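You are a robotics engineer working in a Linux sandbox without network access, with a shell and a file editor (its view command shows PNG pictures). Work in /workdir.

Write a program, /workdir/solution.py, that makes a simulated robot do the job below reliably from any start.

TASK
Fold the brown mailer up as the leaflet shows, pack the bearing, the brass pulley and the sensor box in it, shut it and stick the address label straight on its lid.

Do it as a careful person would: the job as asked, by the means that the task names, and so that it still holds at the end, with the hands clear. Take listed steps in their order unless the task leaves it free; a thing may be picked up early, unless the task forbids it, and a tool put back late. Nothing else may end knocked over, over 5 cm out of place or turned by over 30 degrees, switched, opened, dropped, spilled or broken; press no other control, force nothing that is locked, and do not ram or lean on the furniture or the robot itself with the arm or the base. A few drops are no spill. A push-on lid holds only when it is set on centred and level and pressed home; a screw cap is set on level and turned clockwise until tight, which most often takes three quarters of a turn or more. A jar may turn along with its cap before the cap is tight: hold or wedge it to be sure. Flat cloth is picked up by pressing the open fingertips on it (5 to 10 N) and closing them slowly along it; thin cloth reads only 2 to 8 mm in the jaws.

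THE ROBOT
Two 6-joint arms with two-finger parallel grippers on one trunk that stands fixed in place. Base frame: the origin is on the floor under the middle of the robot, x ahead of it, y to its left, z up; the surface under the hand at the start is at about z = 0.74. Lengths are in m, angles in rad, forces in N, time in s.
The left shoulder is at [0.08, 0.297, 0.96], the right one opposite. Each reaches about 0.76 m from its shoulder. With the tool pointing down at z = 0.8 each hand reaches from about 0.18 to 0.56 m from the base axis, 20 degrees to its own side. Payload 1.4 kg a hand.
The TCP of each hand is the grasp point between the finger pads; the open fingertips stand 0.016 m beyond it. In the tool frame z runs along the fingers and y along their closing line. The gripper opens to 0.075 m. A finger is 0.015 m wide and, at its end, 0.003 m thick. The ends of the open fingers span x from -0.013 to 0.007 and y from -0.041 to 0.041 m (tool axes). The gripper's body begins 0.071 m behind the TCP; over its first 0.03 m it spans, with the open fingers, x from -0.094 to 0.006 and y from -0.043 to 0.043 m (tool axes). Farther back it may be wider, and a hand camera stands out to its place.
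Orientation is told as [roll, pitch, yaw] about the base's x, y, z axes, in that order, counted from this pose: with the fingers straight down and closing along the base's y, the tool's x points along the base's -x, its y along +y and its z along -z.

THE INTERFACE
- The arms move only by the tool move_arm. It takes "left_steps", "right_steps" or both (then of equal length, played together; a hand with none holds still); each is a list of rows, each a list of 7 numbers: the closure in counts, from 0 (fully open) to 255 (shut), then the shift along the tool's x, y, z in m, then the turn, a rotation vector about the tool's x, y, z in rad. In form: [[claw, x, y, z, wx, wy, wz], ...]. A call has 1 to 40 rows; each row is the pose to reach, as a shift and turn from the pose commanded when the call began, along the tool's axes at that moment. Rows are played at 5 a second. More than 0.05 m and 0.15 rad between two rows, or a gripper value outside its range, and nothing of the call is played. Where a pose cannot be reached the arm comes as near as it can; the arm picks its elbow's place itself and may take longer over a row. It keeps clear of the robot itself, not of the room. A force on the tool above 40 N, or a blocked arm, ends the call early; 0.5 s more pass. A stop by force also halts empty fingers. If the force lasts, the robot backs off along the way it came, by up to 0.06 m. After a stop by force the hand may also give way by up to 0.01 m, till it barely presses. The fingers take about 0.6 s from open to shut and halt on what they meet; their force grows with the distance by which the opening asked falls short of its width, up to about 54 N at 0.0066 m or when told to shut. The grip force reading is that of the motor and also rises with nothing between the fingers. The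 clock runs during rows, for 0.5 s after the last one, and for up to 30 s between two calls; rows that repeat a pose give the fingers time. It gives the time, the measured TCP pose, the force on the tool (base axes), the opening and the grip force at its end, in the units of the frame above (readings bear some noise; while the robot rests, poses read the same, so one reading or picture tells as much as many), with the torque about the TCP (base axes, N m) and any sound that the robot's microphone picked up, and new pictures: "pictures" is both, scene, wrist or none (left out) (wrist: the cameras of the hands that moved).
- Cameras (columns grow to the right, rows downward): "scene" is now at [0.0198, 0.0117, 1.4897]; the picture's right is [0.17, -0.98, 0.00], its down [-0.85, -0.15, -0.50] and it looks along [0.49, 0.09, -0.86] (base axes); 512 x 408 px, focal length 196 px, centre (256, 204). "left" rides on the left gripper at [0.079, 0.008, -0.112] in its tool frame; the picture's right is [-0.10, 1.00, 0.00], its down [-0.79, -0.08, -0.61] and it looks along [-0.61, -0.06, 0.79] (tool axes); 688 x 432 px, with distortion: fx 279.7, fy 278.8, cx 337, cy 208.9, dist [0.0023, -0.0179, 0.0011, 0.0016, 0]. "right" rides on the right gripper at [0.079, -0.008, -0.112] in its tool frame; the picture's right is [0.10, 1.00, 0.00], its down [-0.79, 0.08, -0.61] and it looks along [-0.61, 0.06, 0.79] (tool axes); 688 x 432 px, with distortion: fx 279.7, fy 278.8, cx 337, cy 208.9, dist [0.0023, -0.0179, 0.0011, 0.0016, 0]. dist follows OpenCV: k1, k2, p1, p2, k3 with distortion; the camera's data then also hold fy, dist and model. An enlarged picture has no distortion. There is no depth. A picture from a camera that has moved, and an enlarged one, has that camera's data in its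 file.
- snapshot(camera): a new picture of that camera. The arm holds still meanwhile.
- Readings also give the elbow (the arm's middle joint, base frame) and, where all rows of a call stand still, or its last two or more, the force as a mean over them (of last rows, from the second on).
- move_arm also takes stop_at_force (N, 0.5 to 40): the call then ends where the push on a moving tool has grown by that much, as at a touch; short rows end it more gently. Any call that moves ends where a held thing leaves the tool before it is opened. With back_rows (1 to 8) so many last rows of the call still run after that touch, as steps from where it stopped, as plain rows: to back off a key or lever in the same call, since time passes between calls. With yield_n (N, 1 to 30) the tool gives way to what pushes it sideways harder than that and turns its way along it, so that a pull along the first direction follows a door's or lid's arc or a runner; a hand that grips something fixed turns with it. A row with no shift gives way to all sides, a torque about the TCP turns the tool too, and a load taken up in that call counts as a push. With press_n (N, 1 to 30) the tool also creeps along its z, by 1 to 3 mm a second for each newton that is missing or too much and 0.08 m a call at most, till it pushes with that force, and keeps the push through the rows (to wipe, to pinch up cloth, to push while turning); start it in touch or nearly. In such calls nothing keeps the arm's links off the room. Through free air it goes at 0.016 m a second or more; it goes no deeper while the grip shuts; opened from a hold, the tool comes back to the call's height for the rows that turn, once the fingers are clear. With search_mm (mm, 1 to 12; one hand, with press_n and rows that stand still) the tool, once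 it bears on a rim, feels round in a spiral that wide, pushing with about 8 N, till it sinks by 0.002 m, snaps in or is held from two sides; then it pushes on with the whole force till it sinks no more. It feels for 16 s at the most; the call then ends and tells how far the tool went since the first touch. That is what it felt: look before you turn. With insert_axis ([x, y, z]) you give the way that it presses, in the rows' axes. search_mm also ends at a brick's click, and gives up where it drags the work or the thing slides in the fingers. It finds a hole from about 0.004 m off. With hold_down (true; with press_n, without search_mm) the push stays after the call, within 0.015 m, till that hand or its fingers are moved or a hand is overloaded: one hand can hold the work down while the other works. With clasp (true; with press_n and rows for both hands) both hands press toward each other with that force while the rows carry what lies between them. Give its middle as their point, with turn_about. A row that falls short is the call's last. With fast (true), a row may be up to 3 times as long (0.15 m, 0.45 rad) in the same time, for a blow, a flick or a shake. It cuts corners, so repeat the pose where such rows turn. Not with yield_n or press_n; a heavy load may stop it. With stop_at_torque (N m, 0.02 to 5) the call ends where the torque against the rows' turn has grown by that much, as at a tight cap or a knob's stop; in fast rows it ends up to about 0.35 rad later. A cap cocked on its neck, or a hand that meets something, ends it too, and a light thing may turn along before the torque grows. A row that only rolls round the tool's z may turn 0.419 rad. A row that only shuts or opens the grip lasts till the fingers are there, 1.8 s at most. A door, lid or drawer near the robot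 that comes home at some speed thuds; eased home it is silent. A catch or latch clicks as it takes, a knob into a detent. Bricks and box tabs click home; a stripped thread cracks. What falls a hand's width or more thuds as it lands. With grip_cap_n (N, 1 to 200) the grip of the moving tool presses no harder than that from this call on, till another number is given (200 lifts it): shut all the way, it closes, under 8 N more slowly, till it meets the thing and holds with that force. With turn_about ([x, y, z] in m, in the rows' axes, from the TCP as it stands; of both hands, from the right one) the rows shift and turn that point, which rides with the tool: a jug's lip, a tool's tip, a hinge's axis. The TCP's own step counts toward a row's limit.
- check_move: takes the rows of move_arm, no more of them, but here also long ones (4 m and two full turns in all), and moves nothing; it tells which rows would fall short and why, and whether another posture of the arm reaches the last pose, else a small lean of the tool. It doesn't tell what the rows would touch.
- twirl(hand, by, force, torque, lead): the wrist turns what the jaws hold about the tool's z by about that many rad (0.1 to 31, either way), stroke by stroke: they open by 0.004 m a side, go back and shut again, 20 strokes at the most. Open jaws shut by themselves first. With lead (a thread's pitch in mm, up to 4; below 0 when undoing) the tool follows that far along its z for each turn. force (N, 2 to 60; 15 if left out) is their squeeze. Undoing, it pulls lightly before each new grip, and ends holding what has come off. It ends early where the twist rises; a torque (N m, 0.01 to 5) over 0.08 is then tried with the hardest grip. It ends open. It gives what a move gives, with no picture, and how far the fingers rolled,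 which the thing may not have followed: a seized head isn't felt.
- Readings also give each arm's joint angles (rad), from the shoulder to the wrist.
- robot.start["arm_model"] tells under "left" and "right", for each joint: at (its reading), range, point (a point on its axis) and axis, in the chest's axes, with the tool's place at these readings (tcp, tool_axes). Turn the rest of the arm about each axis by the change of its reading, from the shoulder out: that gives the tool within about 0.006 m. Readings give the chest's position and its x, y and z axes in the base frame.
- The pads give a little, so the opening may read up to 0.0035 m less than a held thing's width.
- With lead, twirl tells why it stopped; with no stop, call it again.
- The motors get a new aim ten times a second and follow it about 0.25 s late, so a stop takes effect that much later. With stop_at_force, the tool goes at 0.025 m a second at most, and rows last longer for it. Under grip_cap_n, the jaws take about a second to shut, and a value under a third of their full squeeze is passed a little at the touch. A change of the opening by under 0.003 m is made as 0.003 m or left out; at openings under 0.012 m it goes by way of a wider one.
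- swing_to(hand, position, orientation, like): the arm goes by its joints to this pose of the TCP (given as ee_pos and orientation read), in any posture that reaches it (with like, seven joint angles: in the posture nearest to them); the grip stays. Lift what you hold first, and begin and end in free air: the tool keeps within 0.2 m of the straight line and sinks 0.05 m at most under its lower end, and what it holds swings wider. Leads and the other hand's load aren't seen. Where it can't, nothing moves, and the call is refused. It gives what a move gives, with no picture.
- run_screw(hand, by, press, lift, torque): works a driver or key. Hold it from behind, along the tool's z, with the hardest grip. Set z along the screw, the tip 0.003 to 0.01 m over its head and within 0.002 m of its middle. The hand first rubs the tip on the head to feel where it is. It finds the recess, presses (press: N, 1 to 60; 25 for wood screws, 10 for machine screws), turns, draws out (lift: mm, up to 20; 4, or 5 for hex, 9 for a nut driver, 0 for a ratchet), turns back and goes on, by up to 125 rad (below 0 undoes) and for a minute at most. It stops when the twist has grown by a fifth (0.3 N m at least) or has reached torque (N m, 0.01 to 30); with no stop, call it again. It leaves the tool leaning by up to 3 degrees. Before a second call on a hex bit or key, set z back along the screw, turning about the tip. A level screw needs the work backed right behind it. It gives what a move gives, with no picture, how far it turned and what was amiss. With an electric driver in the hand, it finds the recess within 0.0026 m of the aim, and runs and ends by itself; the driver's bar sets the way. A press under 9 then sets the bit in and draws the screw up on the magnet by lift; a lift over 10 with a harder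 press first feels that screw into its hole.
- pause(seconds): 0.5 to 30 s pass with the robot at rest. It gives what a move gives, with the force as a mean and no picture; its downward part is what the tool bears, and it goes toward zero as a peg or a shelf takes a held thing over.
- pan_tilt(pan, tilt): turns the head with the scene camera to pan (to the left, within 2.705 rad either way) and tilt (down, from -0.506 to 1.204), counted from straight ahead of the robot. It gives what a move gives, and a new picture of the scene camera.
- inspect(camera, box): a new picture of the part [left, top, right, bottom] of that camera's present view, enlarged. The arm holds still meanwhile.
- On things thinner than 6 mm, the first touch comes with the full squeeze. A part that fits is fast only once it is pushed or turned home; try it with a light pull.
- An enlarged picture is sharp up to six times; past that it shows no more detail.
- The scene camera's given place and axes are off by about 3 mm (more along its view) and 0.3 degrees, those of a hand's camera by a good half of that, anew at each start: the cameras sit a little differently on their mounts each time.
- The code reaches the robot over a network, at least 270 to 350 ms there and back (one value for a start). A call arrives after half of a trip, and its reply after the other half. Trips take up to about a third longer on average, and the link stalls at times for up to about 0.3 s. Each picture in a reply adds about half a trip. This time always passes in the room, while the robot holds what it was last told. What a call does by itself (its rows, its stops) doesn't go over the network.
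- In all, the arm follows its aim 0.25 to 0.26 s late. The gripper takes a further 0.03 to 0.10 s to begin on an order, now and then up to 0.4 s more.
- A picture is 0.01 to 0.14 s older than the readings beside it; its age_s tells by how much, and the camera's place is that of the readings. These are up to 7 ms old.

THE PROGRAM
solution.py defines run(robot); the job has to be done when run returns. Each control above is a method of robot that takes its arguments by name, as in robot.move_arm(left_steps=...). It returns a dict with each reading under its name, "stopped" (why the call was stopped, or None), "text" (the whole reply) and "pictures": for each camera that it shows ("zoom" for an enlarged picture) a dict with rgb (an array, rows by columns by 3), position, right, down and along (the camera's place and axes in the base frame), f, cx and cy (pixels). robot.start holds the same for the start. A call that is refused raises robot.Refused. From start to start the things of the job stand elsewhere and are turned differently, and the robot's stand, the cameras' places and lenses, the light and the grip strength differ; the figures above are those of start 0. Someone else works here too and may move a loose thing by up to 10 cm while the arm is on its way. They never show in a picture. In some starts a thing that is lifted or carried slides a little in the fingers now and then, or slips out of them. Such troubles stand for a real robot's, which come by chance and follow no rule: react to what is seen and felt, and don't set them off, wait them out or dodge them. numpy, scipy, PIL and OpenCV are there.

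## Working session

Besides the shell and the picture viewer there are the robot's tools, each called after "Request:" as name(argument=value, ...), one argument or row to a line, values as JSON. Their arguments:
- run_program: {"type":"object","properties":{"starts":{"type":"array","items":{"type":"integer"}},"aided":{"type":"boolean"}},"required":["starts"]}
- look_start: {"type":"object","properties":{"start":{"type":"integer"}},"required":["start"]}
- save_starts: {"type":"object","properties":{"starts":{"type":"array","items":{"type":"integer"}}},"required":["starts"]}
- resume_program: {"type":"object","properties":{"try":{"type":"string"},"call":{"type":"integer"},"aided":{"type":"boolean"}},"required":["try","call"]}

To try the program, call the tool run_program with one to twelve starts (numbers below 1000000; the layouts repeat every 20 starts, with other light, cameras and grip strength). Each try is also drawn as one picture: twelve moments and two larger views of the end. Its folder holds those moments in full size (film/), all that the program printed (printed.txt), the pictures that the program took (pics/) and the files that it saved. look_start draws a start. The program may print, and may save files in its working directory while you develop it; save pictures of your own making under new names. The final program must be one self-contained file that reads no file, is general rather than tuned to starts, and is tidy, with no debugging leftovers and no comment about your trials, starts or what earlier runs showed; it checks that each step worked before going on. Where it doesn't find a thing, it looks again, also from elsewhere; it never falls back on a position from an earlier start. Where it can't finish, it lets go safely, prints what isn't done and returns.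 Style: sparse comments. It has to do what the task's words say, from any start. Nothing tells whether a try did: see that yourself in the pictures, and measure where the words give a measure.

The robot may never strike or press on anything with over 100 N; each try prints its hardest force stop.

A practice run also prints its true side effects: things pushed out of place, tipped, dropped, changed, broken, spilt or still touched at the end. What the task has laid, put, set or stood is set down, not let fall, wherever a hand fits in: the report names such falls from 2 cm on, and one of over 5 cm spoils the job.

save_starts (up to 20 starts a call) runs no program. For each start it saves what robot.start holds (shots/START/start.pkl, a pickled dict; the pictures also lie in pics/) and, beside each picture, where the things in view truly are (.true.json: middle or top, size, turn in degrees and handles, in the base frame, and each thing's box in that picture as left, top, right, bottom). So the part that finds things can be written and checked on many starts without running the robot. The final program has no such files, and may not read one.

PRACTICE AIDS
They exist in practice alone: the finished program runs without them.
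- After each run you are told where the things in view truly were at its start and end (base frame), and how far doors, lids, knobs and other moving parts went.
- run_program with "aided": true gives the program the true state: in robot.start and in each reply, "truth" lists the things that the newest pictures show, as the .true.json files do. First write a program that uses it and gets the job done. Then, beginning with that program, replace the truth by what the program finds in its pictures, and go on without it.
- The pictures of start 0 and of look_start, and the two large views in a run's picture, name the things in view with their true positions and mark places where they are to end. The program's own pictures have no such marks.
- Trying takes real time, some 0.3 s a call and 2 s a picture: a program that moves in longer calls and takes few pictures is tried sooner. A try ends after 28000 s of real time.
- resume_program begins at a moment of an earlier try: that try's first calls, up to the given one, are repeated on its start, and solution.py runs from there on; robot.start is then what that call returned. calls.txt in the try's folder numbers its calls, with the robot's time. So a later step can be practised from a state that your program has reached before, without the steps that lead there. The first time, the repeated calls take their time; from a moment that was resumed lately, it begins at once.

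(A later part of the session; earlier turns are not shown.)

```bash
cd /workdir && ls && wc -l src/* dev/* && cat src/a_core.py
```

```text
__pycache__
dev
lg
mk
pics
runs
shots
solution.py
src
start0
wz
   233 src/a_core.py
   166 src/b_see.py
   275 src/c_fold.py
    96 src/e1.py
    86 src/e2.py
   102 src/e3.py
    88 src/e4.py
    42 src/e5.py
    26 src/e6.py
    27 src/e7.py
   142 src/x_dbg.py
    20 dev/an1.py
    32 dev/an2.py
    36 dev/base.py
   295 dev/cal.pkl
     9 dev/chk.py
    10 dev/chk1.py
    20 dev/chk2.py
    33 dev/fake.py
    26 dev/lay.py
   127 dev/model.py
    14 dev/mont.py
    71 dev/mot.py
    39 dev/opt.py
    29 dev/opt2.py
    25 dev/tools.py
    58 dev/vis0.py
  2127 total
import cv2
import numpy as np
from scipy.optimize import least_squares
from scipy.spatial.transform import Rotation

X, Y, Z = np.eye(3)
MM = 0.001
DEG = np.pi / 180
TABLE = 0.74
HANDS = ('left', 'right')
SIDE = {'left': 1, 'right': -1}
OTHER = {'left': 'right', 'right': 'left'}


class Failed(Exception):
    pass


# ---------------------------------------------------------------- geometry

DOWN = np.diag([-1.0, 1.0, -1.0])


def rot(v):
    return Rotation.from_rotvec(v).as_matrix()


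def rotvec(R):
    return Rotation.from_matrix(R).as_rotvec()


def unit(v):
    return np.asarray(v, float) / np.linalg.norm(v)


def wrap(a, period=2 * np.pi):
    return (a + period / 2) % period - period / 2


def heading(a):
    return np.array([np.cos(a), np.sin(a), 0.0])


def tool(yaw=0.0, lean=None, by=0.0):
    """Fingers down and turned by yaw, then the hand's body leant toward `lean`."""
    R = rot(Z * yaw) @ DOWN
    return R if lean is None else rot(np.cross(Z, unit(lean)) * by) @ R


# ---------------------------------------------------------------- arm model

TIP = 0.016
OPEN = 0.075
WRIST = np.array([-0.044, 0.0, -0.1663 - TIP])
UPPER, FORE, CRANK, HAND = 0.264, 0.2522, 0.2402, 0.074
LIMITS = np.array([[-2.58, 3.02], [-1.536, 2.059], [0.035, 3.054],
                   [-1.536, 1.536], [-1.536, 1.536], [-2.059, 2.059]])
STIFFNESS = np.array([70.0, 75.0, 65.0, 10.0, 10.0, 10.0])


def shoulder(h):
    return np.array([0.06, 0.3 * SIDE[h], 0.96])


def forward(h, q):
    """Fingertip place, tool axes, and each joint's point and axis."""
    f = heading(-SIDE[h] * q[0])
    n = np.array([-f[1], f[0], 0.0])

    def link(a):
        return np.sin(a) * f + np.cos(a) * Z

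    pitch = q[1] + q[2] + q[3]
    s = shoulder(h) + 0.02 * f
    e = s + UPPER * link(q[1])
    w = e + FORE * link(q[1] + q[2] - CRANK)
    p = w + HAND * link(pitch)
    z = np.cos(q[4]) * link(pitch) + np.sin(q[4]) * n
    a = link(pitch - np.pi / 2)
    x = -np.cos(q[5]) * a - np.sin(q[5]) * np.cross(z, a)
    R = np.column_stack([x, np.cross(z, x), z])
    return p - R @ WRIST, R, np.array([shoulder(h), s, e, w, p, p]), np.array([-SIDE[h] * Z, n, n, n, a, z])


def inverse(h, p, R):
    """Joint angles and their least margin to a limit (negative: out of reach)."""
    w = p + R @ WRIST - shoulder(h)
    az = np.arctan2(w[1], w[0])
    f = heading(az)
    z = R[:, 2]
    pitch = np.arctan2(z @ f, z[2]) % (2 * np.pi)
    e = np.sin(pitch) * Z - np.cos(pitch) * f
    a = w @ f - 0.02 - HAND * np.sin(pitch), w[2] - HAND * np.cos(pitch)
    d = np.hypot(*a)
    bend = np.arccos(np.clip((d * d - UPPER ** 2 - FORE ** 2) / (2 * UPPER * FORE), -1, 1))
    lift = np.arctan2(*a) - np.arctan2(FORE * np.sin(bend), UPPER + FORE * np.cos(bend))
    q = np.array([-SIDE[h] * az, lift, bend + CRANK, pitch - lift - bend - CRANK,
                  np.arcsin(np.clip(z[1] * f[0] - z[0] * f[1], -1, 1)),
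                  np.arctan2(R[:, 1] @ e, -R[:, 0] @ e)])
    return q, min((q - LIMITS[:, 0]).min(), (LIMITS[:, 1] - q).min(), 8 * (UPPER + FORE - d))


class Aim:
    """Where the point between the fingertips is to be, with the opening and the push to exert."""

    def __init__(self, p, R, gap, push=(0, 0, 0), twist=(0, 0, 0)):
        self.p, self.R, self.gap = np.array(p, float), R, gap
        self.push, self.twist = np.array(push, float), np.array(twist, float)

    def but(self, shift=0.0, **new):
        a = Aim(**{**vars(self), **new})
        a.p = a.p + shift
        return a

    def toward(self, b, t):
        def mix(u, v):
            return u + (v - u) * t
        return Aim(mix(self.p, b.p), self.R @ rot(rotvec(self.R.T @ b.R) * t), mix(self.gap, b.gap),
                   mix(self.push, b.push), mix(self.twist, b.twist))


class Arms:
    """Moves the soft arms in true coordinates, allowing for joint errors and joint springs."""

    def __init__(self, robot):
        self.robot = robot
        self.reply = robot.start
        self.offset = {h: np.zeros(6) for h in HANDS}
        self.trim = {h: np.zeros(6) for h in HANDS}
        self.sent, self.aim = {}, {}
        for h in HANDS:
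            self.resync(h, self.gap(h))

    def read(self, h):
        R = Rotation.from_euler('xyz', self.reply[h + '_orientation']).as_matrix() @ DOWN
        return np.array(self.reply[h + '_ee_pos']) + TIP * R[:, 2], R

    def joints(self, h):
        return inverse(h, *self.read(h))[0]

    def pose(self, h):
        return forward(h, self.joints(h) + self.offset[h])[:2]

    def gap(self, h):
        return self.reply[h + '_finger_gap']

    def force(self, h):
        return np.array(self.reply[h + '_ft_force'])

    def resync(self, h, gap):
        self.sent[h] = self.read(h)
        self.aim[h] = Aim(*self.pose(h), gap)
        self.trim[h] = np.zeros(6)

    def command(self, h, a):
        q = inverse(h, a.p, a.R)[0]
        _, _, points, axes = forward(h, q)
        load = np.cross(axes, a.p - points) @ a.push + axes @ a.twist
        q = q - self.offset[h] + self.trim[h] + load / STIFFNESS
        p, R = forward(h, np.clip(q, LIMITS[:, 0] + 0.01, LIMITS[:, 1] - 0.01))[:2]
        return p, R

    def swing(self, h, a):
        self.trim[h] = np.zeros(6)
        p, R = self.command(h, a)
        self.reply = self.robot.swing_to(hand=h, position=(p - TIP * R[:, 2]).tolist(),
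                                         orientation=Rotation.from_matrix(R @ DOWN).as_euler('xyz').tolist())
        self.sent[h], self.aim[h] = (p, R), a.but(gap=self.aim[h].gap)

    def count(self, h, a, b, step, turn):
        was, now = self.command(h, a), self.command(h, b)
        n = max(np.linalg.norm(b.p - a.p) / step, np.linalg.norm(now[0] - was[0]) / 0.04,
                np.linalg.norm(rotvec(was[1].T @ now[1])) / turn, np.linalg.norm(b.push - a.push) / 5)
        return max(1, int(np.ceil(n - 1e-6)))

    def plan(self, ways, step, turn):
        """Rows for each hand; ways with equally many aims keep in step."""
        legs = {h: list(zip([self.aim[h]] + way[:-1], way)) for h, way in ways.items()}
        counts = {h: [self.count(h, a, b, step, turn) for a, b in legs[h]] for h in ways}
        if len(set(map(len, ways.values()))) == 1:
            counts = dict.fromkeys(ways, np.max(list(counts.values()), 0))
        rows = {h: [] for h in ways}
        for h in ways:
            p, R = self.sent[h]
            for (a, b), n in zip(legs[h], counts[h]):
                for k in range(1, n + 1):
                    c = a.toward(b, k / n)
                    q, Q = self.command(h, c)
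                    spin = rotvec(R.T @ Q)
                    far = np.linalg.norm(q - p) + TIP * np.linalg.norm(spin)
                    m = int(max(far / 0.048, np.linalg.norm(spin) / 0.145)) + 1
                    rows[h] += [(c, p + (q - p) * j / m, R @ rot(spin * j / m)) for j in range(1, m + 1)]
                    p, R = q, Q
        return rows

    def go(self, ways, step=0.035, turn=0.135, pictures='none', **options):
        """Plays a list of aims for each hand given; tells whether all of it was reached."""
        rows = self.plan(ways, step, turn)
        n = max(map(len, rows.values()))
        for r in rows.values():
            r += r[-1:] * (n - len(r))
        for i in range(0, n, 40):
            steps = {}
            for h, r in rows.items():
                p, R = self.sent[h]
                steps[h + '_steps'] = [
                    [int(round(255 * np.clip(1 - a.gap / OPEN, 0, 1)))]
                    + (R.T @ (q - TIP * Q[:, 2] - p) + TIP * Z).tolist() + rotvec(R.T @ Q).tolist()
                    for a, q, Q in r[i:i + 40]]
            self.reply = self.robot.move_arm(pictures=pictures if i + 40 >= n else 'none', **steps, **options)
            short = [line for line in self.reply['text'].split('\n') if 'short by' in line]
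            for h, r in rows.items():
                a, q, Q = r[i:i + 40][-1]
                self.aim[h], self.sent[h] = a, (q, Q)
            for h in HANDS:
                if self.reply['stopped'] or any(line.startswith(h) for line in short):
                    self.resync(h, self.aim[h].gap)
            if short or self.reply['stopped']:
                print('!!', self.reply['stopped'], [l[:5] + l[56:220] for l in short])  #DBG
                return False
        return True

    def settle(self, *hands, within=1.2 * MM, tries=2, **options):
        """Trims away the lag that friction leaves in free air."""
        for _ in range(tries):
            off = [h for h in hands if np.linalg.norm(self.pose(h)[0] - self.aim[h].p) > within]
            if not off:
                return
            for h in off:
                a = self.aim[h]
                lag = inverse(h, a.p, a.R)[0] - self.offset[h] - self.joints(h)
                self.trim[h] = np.clip(self.trim[h] + lag, -0.025, 0.025)
            self.go({h: [self.aim[h]] for h in off}, **options)
```

```bash
cd /workdir && cat src/c_fold.py && cat src/x_dbg.py && cat src/e5.py
```

```text
# ---------------------------------------------------------------- folding

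def polar(angle):
    return np.array([np.cos(angle * DEG), np.sin(angle * DEG)])


def span(a, b, step):
    return np.linspace(a, b, int(np.ceil(abs(b - a) / step)) + 1)


def blend(t, keys):
    return np.array([np.interp(t, list(keys), column) for column in zip(*keys.values())])


class Folder:
    """Folds the mailer. Places are in mm: toward the hand's own side, toward the lid, and up."""

    def __init__(self, arms, box):
        self.arms, self.box = arms, box
        self.rise = {h: 0.0 for h in HANDS}

    def axes(self, h):
        return self.box.R * [-SIDE[h], 1, 1]

    def place(self, h, at, R, gap, push, finger):
        """The aim that puts the middle of the fingertips, or the tip toward `finger`, at this place."""
        M = self.axes(h)
        lever = np.zeros(3) if finger is None else R[:, 1] * np.sign(R[:, 1] @ M @ finger) * gap * MM / 2
        p = self.box.centre + M @ at * MM + Z * self.rise[h]
        return Aim(p - lever, R, gap * MM, M @ push, np.cross(lever, M @ push))

    def aim(self, h, at, pose, gap=0, push=(0, 0, 0), finger=None):
        """pose: the camera's turn from the front to the hand's own side, then the leans to that side and the front."""
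        yaw, out, front = np.array(pose) * DEG
        lean = self.axes(h) @ [np.tan(out), 1e-9 - np.tan(front), 0]
        R = tool(self.box.yaw + np.pi / 2 - SIDE[h] * yaw, lean, np.arctan(np.linalg.norm(lean)))
        corner = max(4 * R[2, 0], -6 * R[2, 0]) + 2.5 * abs(R[2, 1])
        return self.place(h, at + corner * Z, R, gap, push, finger)

    def slanted(self, h, at, up, edge, push=(0, 0, 0), gap=0, finger=None):
        """Fingers that slant along `up`, their pads along `edge` and the camera away from it."""
        M, up = self.axes(h), unit(up)
        x = M @ unit((up @ edge) * up - edge)
        return self.place(h, at, np.column_stack([x, np.cross(x, M @ up), -M @ up]), gap, push, finger)

    def touched(self, h, sunk=3):
        """Takes the height at which the fingertip bears as the true one."""
        a = self.arms.aim[h]
        self.rise[h] += np.clip(self.arms.pose(h)[0][2] - a.p[2] - sunk * MM - 0.1 * MM * a.push[2], -8 * MM, 8 * MM)

    def hold(self, h, u, v, pose, force=18):
        a = self.aim(h, (u, v, 2.6), pose)
        return [a.but(Z * z * MM) for z in (70, 22, 11, 7, 3.5, 0)] + [a.but(push=-Z * f) for f in (1, 2, 4, force)]

    def land(self, h, at, pose, gap=0, finger=None):
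        a = self.aim(h, (*at, 0), pose, gap, finger=finger)
        return ([a.but(Z * z * MM) for z in (70, 22, 11, 7, 3.5, 0, -3)]
                + [self.aim(h, (*at, -3), pose, gap, (0, 0, -f), finger) for f in (1, 2, 4)])

    def clear(self, h, by=0.07):
        a = self.arms.aim[h].but(push=0 * Z, twist=0 * Z)
        return [a, a.but(Z * by)]

    def pry(self, h, hinge, length, pose, thrust, lift, angle):
        """Presses a pad on the edge of a flat panel and turns the panel up by friction."""
        A = self.arms
        hinge = np.array([*hinge, 0.0])

        def at(t, out=0.0, push=(0, 0), spin=(0, 0)):
            c, s = polar(t)
            radial, across = s * Z + c * X, c * Z - s * X
            f = -push[0] * X - push[1] * Z - spin[0] * radial + spin[1] * across
            return self.aim(h, hinge + (length + out) * radial, pose, 70, f, X)

        def turning(angles):
            return [at(t, spin=(thrust * (1 - t / 300), lift * min(1, 0.15 + t / 12))) for t in angles]

        first = 390 / length
        for attempt in range(5):
            if attempt:
                A.go({h: [at(12), at(12, 11)] + self.land(h, (hinge + (length + 11) * X)[:2], pose, 70, X)[2:]})
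            self.touched(h)
            way = [at(0, s, (f, 5)) for s, f in ((10, 1), (10, 2), (8, 3), (4, 3.5), (0, 3.5), (0, 4.5))]
            way += [at(0, 0, (f, 5)) for f in span(5.5, max(5.5, thrust), 2)]
            way += [at(0, 0, (thrust, down)) for down in (3, 1, 0)]
            A.go({h: way + turning(first * np.array([0.12, 0.37, 0.62, 1]))})
            self.note('edge', h, OTHER[h])
            if (at(0).p - A.pose(h)[0]) @ self.axes(h) @ X < 0.022:
                break
        return turning(span(1.6 * first, angle, 0.9 * first)), [at(angle - 8, spin=(thrust / 3, lift / 3)), at(angle - 15, 2), at(angle - 15, 14)]

    def pinch(self, h, grip, wide, force):
        """Comes from the side to a panel that has been turned up a little, and shuts the jaws on it."""
        side, under = self.axes(h) @ X, grip.R[:, 1] * SIDE[h]
        way = [grip.but(side * u * MM + Z * z * MM - under * 0.008, gap=wide * MM + 0.016)
               for u, z in ((36, 30), (36, 8), (34, 0), (22, 0), (10, 0))]
        self.arms.go({h: way + [grip.but(gap=wide * MM)] + [grip] * 5}, grip_cap_n=force)

    def on_ear(self, h, wall, push=0.0):
        """The aim for jaws that hold a front ear, with the front wall at this angle."""
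        c, s = polar(wall)
        t, n = np.array([0, -c, s]), np.array([0, s, c])
        up = unit([0.64 - 0.12 * s, 0.2, 0.75])
        w = unit(up - (up @ t) * t)
        return self.slanted(h, (85, -51.5, 1.3) + 36 * t + 17 * w, up, -t, push * (n - 0.5 * X))

    def front_wall(self, h):
        """Turns up an ear and lifts the front wall by it."""
        A, o = self.arms, OTHER[h]
        pose = (-5, 7, 4)
        A.go({h: [self.aside(h)] + self.land(h, (144, -72), pose, 70, X), o: self.hold(o, 36, -24, (50, 32, -4), 21)})
        up, off = self.pry(h, (85, -72), 48.3, pose, 6, 3, 48)
        A.go({h: up + up[-1:] + off})
        self.pinch(h, self.on_ear(h, 0), 24, 18)
        self.note('ear pinched', h, o, look=(85, -70))
        way = [self.on_ear(h, t, min(7, t / 3)) for t in span(6, 56, 7)]
        A.go({h: way + way[-1:]})
        self.note('lifted', h, o, look=(85, -70))
        free = self.on_ear(h, 24).but(gap=0.024)
        A.go({h: [self.on_ear(h, 38, 2), self.on_ear(h, 24), free, free, free.but(-free.R[:, 2] * 0.04)]}, grip_cap_n=200)

    def on_wall(self, h, wall, gap=0, push=(0, 0), depth=24, u=72):
        """The aim for jaws astride the end of the front wall, the outer pad on its top edge."""
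        t, n = np.array([0, *polar(180 - wall)]), np.array([0, *polar(90 - wall)])
        hand = np.array([0, *polar(180 - max(wall, 72))])
        slant = np.interp(wall, (40, 76), (32, 41)) * DEG
        p = (u, -51.5, 1.3) + 54 * t - depth * hand - 1.3 * n * (gap > 0)
        return self.slanted(h, np.maximum(p, (0, -200, 6)), np.cos(slant) * hand + np.sin(slant) * X, -X, (0, *push), gap, -Y)

    def front_over(self, h):
        """Gets behind the front wall, pushes it up, then grips it and bends it over."""
        A, o = self.arms, OTHER[h]
        start = self.on_wall(h, 15, 70).but(-self.axes(h) @ Y * 0.012)
        way = [self.aim(h, (115, -85, 80), (45, 28, 8), 70), start.but(Z * 0.055), start.but(Z * 0.015), start]
        way += [self.on_wall(h, 18, 70, (2, 0)), self.on_wall(h, 20, 70, (5, 1))]
        for t in span(26, 76, 8):
            thrust, across = np.interp(t, (35, 70), (4.5, 0)), np.interp(t, (20, 34, 76), (1.5, 4.5, 5.5))
            push = across * polar(90 - t) - thrust * polar(180 - t)
            way.append(self.on_wall(h, t, np.interp(t, (30, 76), (70, 34)), push, np.interp(t, (35, 76), (20, 24))))
        A.go({h: way + way[-1:]})
        self.note('pushed', h, o, look=(0, -51))
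        A.go({h: [self.on_wall(h, 76, 20, (4, 0)), self.on_wall(h, 78, 0, (2, -1))] + [self.on_wall(h, 80, 0, (0, -3))] * 4})
        self.note('gripped', h, o, look=(0, -51))
        A.go({o: self.clear(o, 0.03) + [self.aside(o)]})
        way = [self.on_wall(h, t, 0, (0, -5)).but(twist=-0.3 * self.box.u) for t in span(86, 144, 8)]
        A.go({h: way + way[-1:]})
        self.note('bent', h, look=(0, -51))
        free = self.on_wall(h, 82).but(gap=0.03)
        way = [self.on_wall(h, t, 0, (0, -3)) for t in span(130, 82, 12)]
        A.go({h: way + [free, free, free.but(Z * 0.05)]})
        self.note('released', h, look=(0, -51))

    def on_wing(self, h, wall, push=(0, 0)):
        """The aim for jaws that hold a wing, with the back wall and the lid at this angle."""
        t = np.array([0, *polar(min(wall * 1.04, 140))])
        up = unit([0.66, -0.28, 0.7])
        p = np.array([77, *((51.5, 1.3) + 53 * polar(wall))]) + 58 * t + 30 * unit(up - (up @ t) * t) - 8 * up
        return self.slanted(h, p, up, t, (0, *push))

    def press_wall(self, h, end, wall, force=0.0, above=0.0):
        """The aim for a fingertip on the outside of the back (end 1) or front (end -1) wall, bent far over."""
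        v, z = (51.5, 1.3) + 43 * polar(wall) + 1.3 * polar(wall - 90)
        return self.aim(h, (45, v * end, z + above), (90, 28, -15 * end), 0, (0, 0, -force))

    def back_wall(self, h):
        """Turns up a wing of the lid, and by it bends the back wall over."""
        A, o = self.arms, OTHER[h]
        pose = (-10, 6, 18)
        A.go({h: self.land(h, (133, 166), pose, 70, X), o: self.clear(o, 0.04) + self.hold(o, 55, 150, (35, 24, 24))})
        up, off = self.pry(h, (77, 166), 45, pose, 6.5, 3.5, 55)
        A.go({h: up + up[-1:] + off})
        self.pinch(h, self.on_wing(h, 0), 28, 14)
        self.note('wing pinched', h, o)
        A.go({o: self.clear(o, 0.05) + self.hold(o, 40, 5, (80, 21, 3), 21)})
        way = [self.on_wing(h, t, min(3.5, t / 6) * polar(90 + t)) for t in span(6, 74, 10)]
        A.go({h: way + [self.on_wing(h, t) for t in (62, 50, 38)]})
        A.go({o: self.clear(o, 0.06) + self.hold(o, 132, -5, (-15, 32, 6), 22)})
        self.note('moved', h, o)
        way = [self.on_wing(h, t, t / 32 * polar(np.interp(t, (0, 105, 136), (90, 195, 265)))).but(-Z * 0.004 * (t < 110))
               for t in span(50, 136, 10)]
        A.go({h: way + way[-1:]})
        self.note('wall 136', h, o, look=(0, 51))
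        beside = self.aim(o, (145, 15, 65), (30, 32, -8))
        A.go({o: self.clear(o, 0.02) + [beside, self.press_wall(o, 1, 135, 0, 35), self.press_wall(o, 1, 135, 0, 5)]})
        self.note('beside', h, o, look=(0, 51))
        angles = span(138, 164, 7)
        A.go({h: [self.on_wing(h, t, (0, -2)) for t in (*angles, 164)],
              o: [self.press_wall(o, 1, t, min(6, (t - 134) / 3)) for t in (*angles, 164)]})
        self.note('pressed', h, o, look=(0, 51))
        A.go({h: [self.on_wing(h, t, (0, -2.5)) for t in (150, 136, 136, 136)],
              o: [self.press_wall(o, 1, 150, 2), self.press_wall(o, 1, 135), self.press_wall(o, 1, 135, 0, 35), beside]})
        A.go({o: [self.aside(o)]})
        way = [self.on_wing(h, t, (0, (90 - t) / 15)) for t in span(126, 90, 12)]
        free = way[-1].but(gap=0.03)
        A.go({h: way + [free, free, free.but(-free.R[:, 2] * 0.05)]}, grip_cap_n=200)
        self.note('released', h, o, look=(0, 51))

    def steady(self, h, box):
        """Grips the front wall, slides the mailer to a new place and presses it down there."""
        def at(wall, gap=0, down=0):
            return self.on_wall(h, wall, gap, (0, -down), 26, 56)
        wide = at(82).but(gap=0.04)
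        way = [self.aside(h), wide.but(Z * 0.05), wide] + [at(82)] * 4
        self.box = box
        self.arms.go({h: way + [at(84)] * 2 + [at(86, 0, 4), at(88, 0, 16)]}, step=0.02)

    def aside(self, h):
        return self.aim(h, (165, -20, 110), (30, 15, 8))

    def ear(self, h, end):
        """Sweeps an ear of the back (end 1) or front (end -1) wall round till it nearly meets its wall."""
        A = self.arms
        poses = ({-30: (0, 48, 18), 25: (0, 48, 30), 50: (40, 46, 30), 75: (80, 28, 24), 150: (85, 38, 25)} if end > 0
                 else {0: (55, 28, 18), 75: (75, 32, 10), 150: (82, 45, -5)})

        def at(t, r=36, push=0.0):
            u, v = (85, 56 if end > 0 else 53) + r * polar(-t) + 4 * polar(90 - t)
            f = push * polar(-90 - t)
            return self.aim(h, (u, v * end, 14), blend(t, poses), 0, (f[0], f[1] * end, 0))

        start = at(-30, 40)
        side = self.axes(h) @ X
        A.go({h: [start.but(side * 0.04 + Z * 0.06), start.but(side * 0.025 + Z * 0.01), start]})
        self.note('ear start', h)
        way = [at(t, 36, max(0, t) / 110) for t in span(-10, 152, 15)]
        if end > 0:  #DBG
            for k in range(0, 9, 2):  #DBG
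                A.go({h: way[k:k + 2]}); self.note('ear %d' % k, h, look=(120, 120))  #DBG
            way = way[10:]  #DBG
        A.go({h: way + way[-1:]})
        self.note('ear over', h, look=(85, 0))
        way = [at(t) for t in span(135, 70, 25)]
        A.go({h: way + [way[-1].but(side * 0.03 + Z * 0.05)]})
        self.note('ear free', h, look=(85, 0))

    def side_top(self, h):
        """Turns up the inner wall of a side and bends it well over."""
        A, v, pose = self.arms, -28, (-6, 6, 14)
        A.go({h: self.land(h, (212, v), pose, 70, X)})
        way = self.pry(h, (125, v), 75.5, pose, 4, 2, 30)[0]
        way += [self.aim(h, (u, v, z), pose, 70, (-f, 0, 0), X) for u, z, f in ((170, 42, 2), (150, 44, 1.5), (128, 44, 1.5), (112, 41, 1))]
        way += [self.aim(h, (105, v, 34), pose, 70, (-0.5, 0, -1), X)] * 2
        A.go({h: way})
        self.note('top bent', h, look=(120, 0))
        A.go({h: [self.aim(h, (u, v, z), pose, 70, finger=X) for u, z in ((118, 52), (140, 70), (165, 85))]})
        self.note('top free', h, look=(120, 0))

    def side_wall(self, h):
        """Shovels the outer wall up, then squeezes the inner wall down over the ears till its tab is in the slot."""
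        A, v = self.arms, -20

        def at(u, z, out, gap, push=(0, 0)):
            return self.aim(h, (u, v, z), (0, out, 14), gap, (push[0], 0, push[1]), X)

        way = [at(185, 50, 42, 75)] + self.land(h, (160, v), (0, 42, 14), 75, X)[1:]
        A.go({h: way})
        self.touched(h)
        way = [at(u, 0, 42, 75, (-f, -3)) for u, f in ((156, 1), (150, 2), (144, 3), (140, 4), (139, 5))]
        for t in (3, 7, 12, *span(19, 92, 10)):
            thrust, across = np.interp(t, (20, 60), (5, 0.5)), np.interp(t, (0, 25, 90), (0.5, 3, 4))
            u, z = (88.3, 1.3) + np.interp(t, (10, 50), (50, 43)) * polar(t) + 2 * polar(t - 90)
            way.append(at(u, z, 42, 75, across * polar(t + 90) - thrust * polar(t)))
        A.go({h: way + way[-1:]})
        self.note('side up', h, look=(85, 0))
        way = [at(90, z, out, gap, (-f, -d)) for z, out, gap, f, d in (
            (44, 40, 56, 4, 0), (44, 34, 44, 4, 0), (40, 27, 42, 3.5, 0.5), (35, 20, 40, 3, 1), (26, 10, 34, 2, 1), (18, 4, 24, 1, 1))]
        A.go({h: way})
        self.note('side down', h, look=(85, 0))
        last = self.aim(h, (85, v, 13), (0, 0, 14))
        A.go({h: [last.but(gap=0.014)] + [last] * 6}, grip_cap_n=30)
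        self.note('squeezed', h, look=(85, 0))
        A.go({h: [last.but(gap=0.03)] * 3 + [last.but(Z * 0.08, gap=0.03)]}, grip_cap_n=200)
        self.note('side free', h, look=(85, 0))


import sys, time, pickle
sys.stdout = open('log.txt', 'w', buffering=1)
np.set_printoptions(linewidth=200, suppress=True)
T0 = time.time()
TRUTH = {}


def show(A, h, tag=''):
    p, R = A.pose(h); a = A.aim[h]
    print('[%.0f/%.0f]' % (A.reply['time_s'], time.time() - T0), tag, h[0], np.round(p * 1000), 'err', np.round((p - a.p) * 1000, 1),
          'rot', np.round(rotvec(R @ a.R.T) / DEG, 1), 'F', np.round(A.force(h)), 'gap %.1f' % (A.gap(h) * 1000))


def angles(r):
    ab = lambda n: ''.join(w[0] for w in n.replace('brown mailer ', '').split()) if n != 'brown mailer lid' else 'lid'
    o = ' '.join('%s=%s' % (ab(t['name']), round(t['now'], 1) if 0.25 < abs(t['now']) < 5 else round(t['now'])) for t in sorted(r.get('truth', []), key=lambda t: t['name']) if 'now' in t and abs(t['now']) > 1.9)
    for t in r.get('truth', []):
        if t['name'] == 'brown mailer': o += ' | %s yaw %s tilt %s' % (t['centre'], t['yaw'], t['tilt'])
    if 'click' in r['text']: o += ' CLICK'
    return o


def truepose(r):
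    m = [t for t in r['truth'] if t['name'] == 'brown mailer'][0]
    a0 = m['yaw'] * DEG
    d = [wrap(np.arctan2(t['axis'][1], t['axis'][0]) - a0, np.pi / 2) for t in r['truth'] if 'axis' in t and abs(t['axis'][2]) < 0.05]
    d = [x for x in d if abs(x) < 0.03]
    return np.array(m['centre'][:2] + [0.74]), a0 + (np.mean(d) if d else 0)


def peek(A, P, half=50, tag=''):
    if 'sp' not in TRUTH: TRUTH['sp'] = A.robot.snapshot(camera='scene')['pictures']['scene']
    p = TRUTH['sp']; d = P - np.array(p['position']); z = d @ p['along']
    c = np.array([p['cx'] + p['f'] * (d @ p['right']) / z, p['cy'] + p['f'] * (d @ p['down']) / z])
    b = half * 408 / 512
    r = A.robot.inspect(camera='scene', box=[int(c[0] - half), int(c[1] - b), int(c[0] + half), int(c[1] + b)])
    print('   ', tag, angles(r))
    return r


PARK = {h: Aim([0.25, 0.5 * SIDE[h], 0.99], DOWN, OPEN) for h in HANDS}


def calibrate(A, box):
    cal = {h: Calibration(h) for h in HANDS}
    mid = box.at(0, 50)
    x = np.clip(mid[0], 0.33, 0.40); y = np.clip(mid[1], -0.08, 0.08)
    poses = [((0, .10, .10), -20), ((0, .13, .07), -70), ((-.03, .11, .12), -45)]
    for k, (d, yaw) in enumerate(poses):
        A.go({h: [Aim(np.array([x + d[0], y + d[1] * SIDE[h], TABLE + d[2]]), tool(yaw * DEG * SIDE[h], Y * SIDE[h], 0.15 if k != 1 else 0), OPEN)] for h in HANDS}, step=0.045, pictures='wrist')
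        for h in HANDS:
            ok = cal[h].add(A, View(A.reply['pictures'][h]), box)
    for h in HANDS:
        print(h, len(cal[h].shots), np.round(cal[h].x[:6] / DEG, 2), np.round(cal[h].x[6:9] * 1000, 1))
        A.aim[h] = Aim(*A.pose(h), OPEN)
    return cal


class Counted:
    def __init__(self, robot):
        self.r, self.n, self.last = robot, 0, robot.start
        self.start, self.Refused = robot.start, robot.Refused

    def __getattr__(self, name):
        def call(**k):
            self.n += 1
            self.last = getattr(self.r, name)(**k)
            return self.last
        return call


def note(F, tag, *hands, look=None):
    A = F.arms; o = '%3d [%.0f] %s:' % (A.robot.n, A.reply['time_s'], tag)
    for h in hands:
        p, R = A.pose(h); a = A.aim[h]; M = F.axes(h)
        o += ' %s %s err %s gap %.0f' % (h[0], np.round(M.T @ (p - F.box.centre) * 1000).astype(int), np.round(M.T @ (p - a.p) * 1000).astype(int), A.gap(h) * 1000)
        if tag == 'landed': o += ' rise %.1f' % (F.rise[h] * 1000)
    if 'click' in A.reply['text']: o += ' CLICK'
    print(o)
    if look is not None:
        r = peek(A, F.box.centre + F.axes(hands[0]) @ [look[0] * 0.5, look[1] * 0.5, 30] * MM, 42)


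class Pk(pickle.Pickler):
    def persistent_id(self, o):
        return o.__name__ if isinstance(o, type) and o.__module__ == Pk.__module__ else None

    def reducer_override(self, o):
        if type(o).__module__ == Pk.__module__ and not isinstance(o, type):
            return type(o).__new__, (type(o),), vars(o)
        return NotImplemented


class Upk(pickle.Unpickler):
    def persistent_load(self, name):
        return globals()[name]


def staged(robot, make, stages):
    try:
        staged_(robot, make, stages)
    except Exception:
        import traceback; print(traceback.format_exc()[-900:])
    try:
        A = TRUTH['F'].arms
        if TRUTH.get('park', True):
            A.go({h: [A.aim[h].but(push=0 * Z, twist=0 * Z), A.aim[h].but(Z * 0.08, push=0 * Z, twist=0 * Z), Aim([0.3, 0.56 * SIDE[h], 1.02], tool(0, -X - Y * SIDE[h], 0.9), 0.03)] for h in HANDS}, step=0.048, turn=0.145)
    except Exception as e:
        print(e)
    robot.pan_tilt(pan=2.5, tilt=-0.5)


def staged_(robot, make, stages):
    import glob, os
    robot = Counted(robot); key = lambda r: (r['time_s'], tuple(r['left_ee_pos']), tuple(r['right_ee_pos']))
    k0 = 0
    if robot.start['time_s'] > 0:
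        flat = lambda k: np.r_[k[0] / 200, k[1], k[2]]
        files = [f for f in sorted(glob.glob('/workdir/runs/*_%s/state_*.pkl' % os.getcwd().split('_')[-1]), reverse=True)
                 if abs(float(f[:-4].split('_')[-1]) - robot.start['time_s']) < 3] or sorted(glob.glob('/workdir/runs/*/state_*.pkl'), reverse=True)[:40]
        d, st = min(((np.linalg.norm(flat(s[0]) - flat(key(robot.start))), s) for s in (Upk(open(f, 'rb')).load() for f in files)), key=lambda x: x[0])
        print('resumed', st[1], 'mismatch %.4f' % d, robot.start['time_s'], st[0][0])
        _, done, robot.n, sa, sf = st
        F = make(robot, False); F.arms.__dict__.update(sa); F.__dict__.update(sf)
        k0 = [n for n, _ in stages].index(done) + 1
    else:
        F = make(robot, True)
    TRUTH['F'] = F
    for name, fn in stages[k0:]:
        fn(F)
        if robot.last is not F.arms.reply: F.arms.reply = robot.pause(seconds=0.5)
        print('== after', name, 'call', robot.n, 'real %d' % (time.time() - T0))
        plain = lambda o, skip: {k: v for k, v in vars(o).items() if k not in skip}
        save = (key(F.arms.reply), name, robot.n, plain(F.arms, ('robot', 'reply')), plain(F, ('arms', 'robot')))
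        with open('state_%s_%.1f.pkl' % (name, F.arms.reply["time_s"]), 'wb') as f: Pk(f).dump(save)


def tipzoom(A, h):
    c = (340, 175)
    A.robot.inspect(camera=h, box=[c[0] - 110, c[1] - 70, c[0] + 110, c[1] + 68])


Folder.note = note


def make(robot, fresh):
    A = Arms(robot)
    return Folder(A, Box(*truepose(robot.start)) if fresh else None)


def cal(F):
    F.arms.robot.pan_tilt(pan=0, tilt=1.1)
    F.cal = calibrate(F.arms, F.box)
    F.w = 'left' if F.box.at(0, 150)[1] > 0 else 'right'
    F.o = OTHER[F.w]


def relook(F):
    r = peek(F.arms, F.box.at(0, 30), 70, 'relook')
    if any(t['name'] == 'brown mailer' for t in r['truth']): F.box = Box(*truepose(r))


def back(F):
    F.arms.go({F.w: [F.aside(F.w)]}); relook(F); F.back_wall(F.w)


def ears1(F):
    F.arms.go({F.w: [F.aside(F.w)], F.o: F.clear(F.o, 0.04) + [F.aside(F.o)]}); relook(F)
    F.steady(F.o, Box((0.405, 0.03), -90 * DEG)); print(F.box.centre); relook(F)
    F.ear(F.w, 1); F.ear(F.w, -1)


def side1(F):
    F.side_wall(F.w)


def end(F):
    F.arms.go({h: F.clear(h) + [F.aside(h), PARK[h]] for h in HANDS}); relook(F)


def run(robot):
    staged(robot, make, [('cal', cal), ('lift', lambda F: F.front_wall(F.w)), ('front', lambda F: (relook(F), F.front_over(F.w))), ('back', back), ('ears1', ears1), ('top1', lambda F: F.side_top(F.w)), ('side1', side1)])
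```

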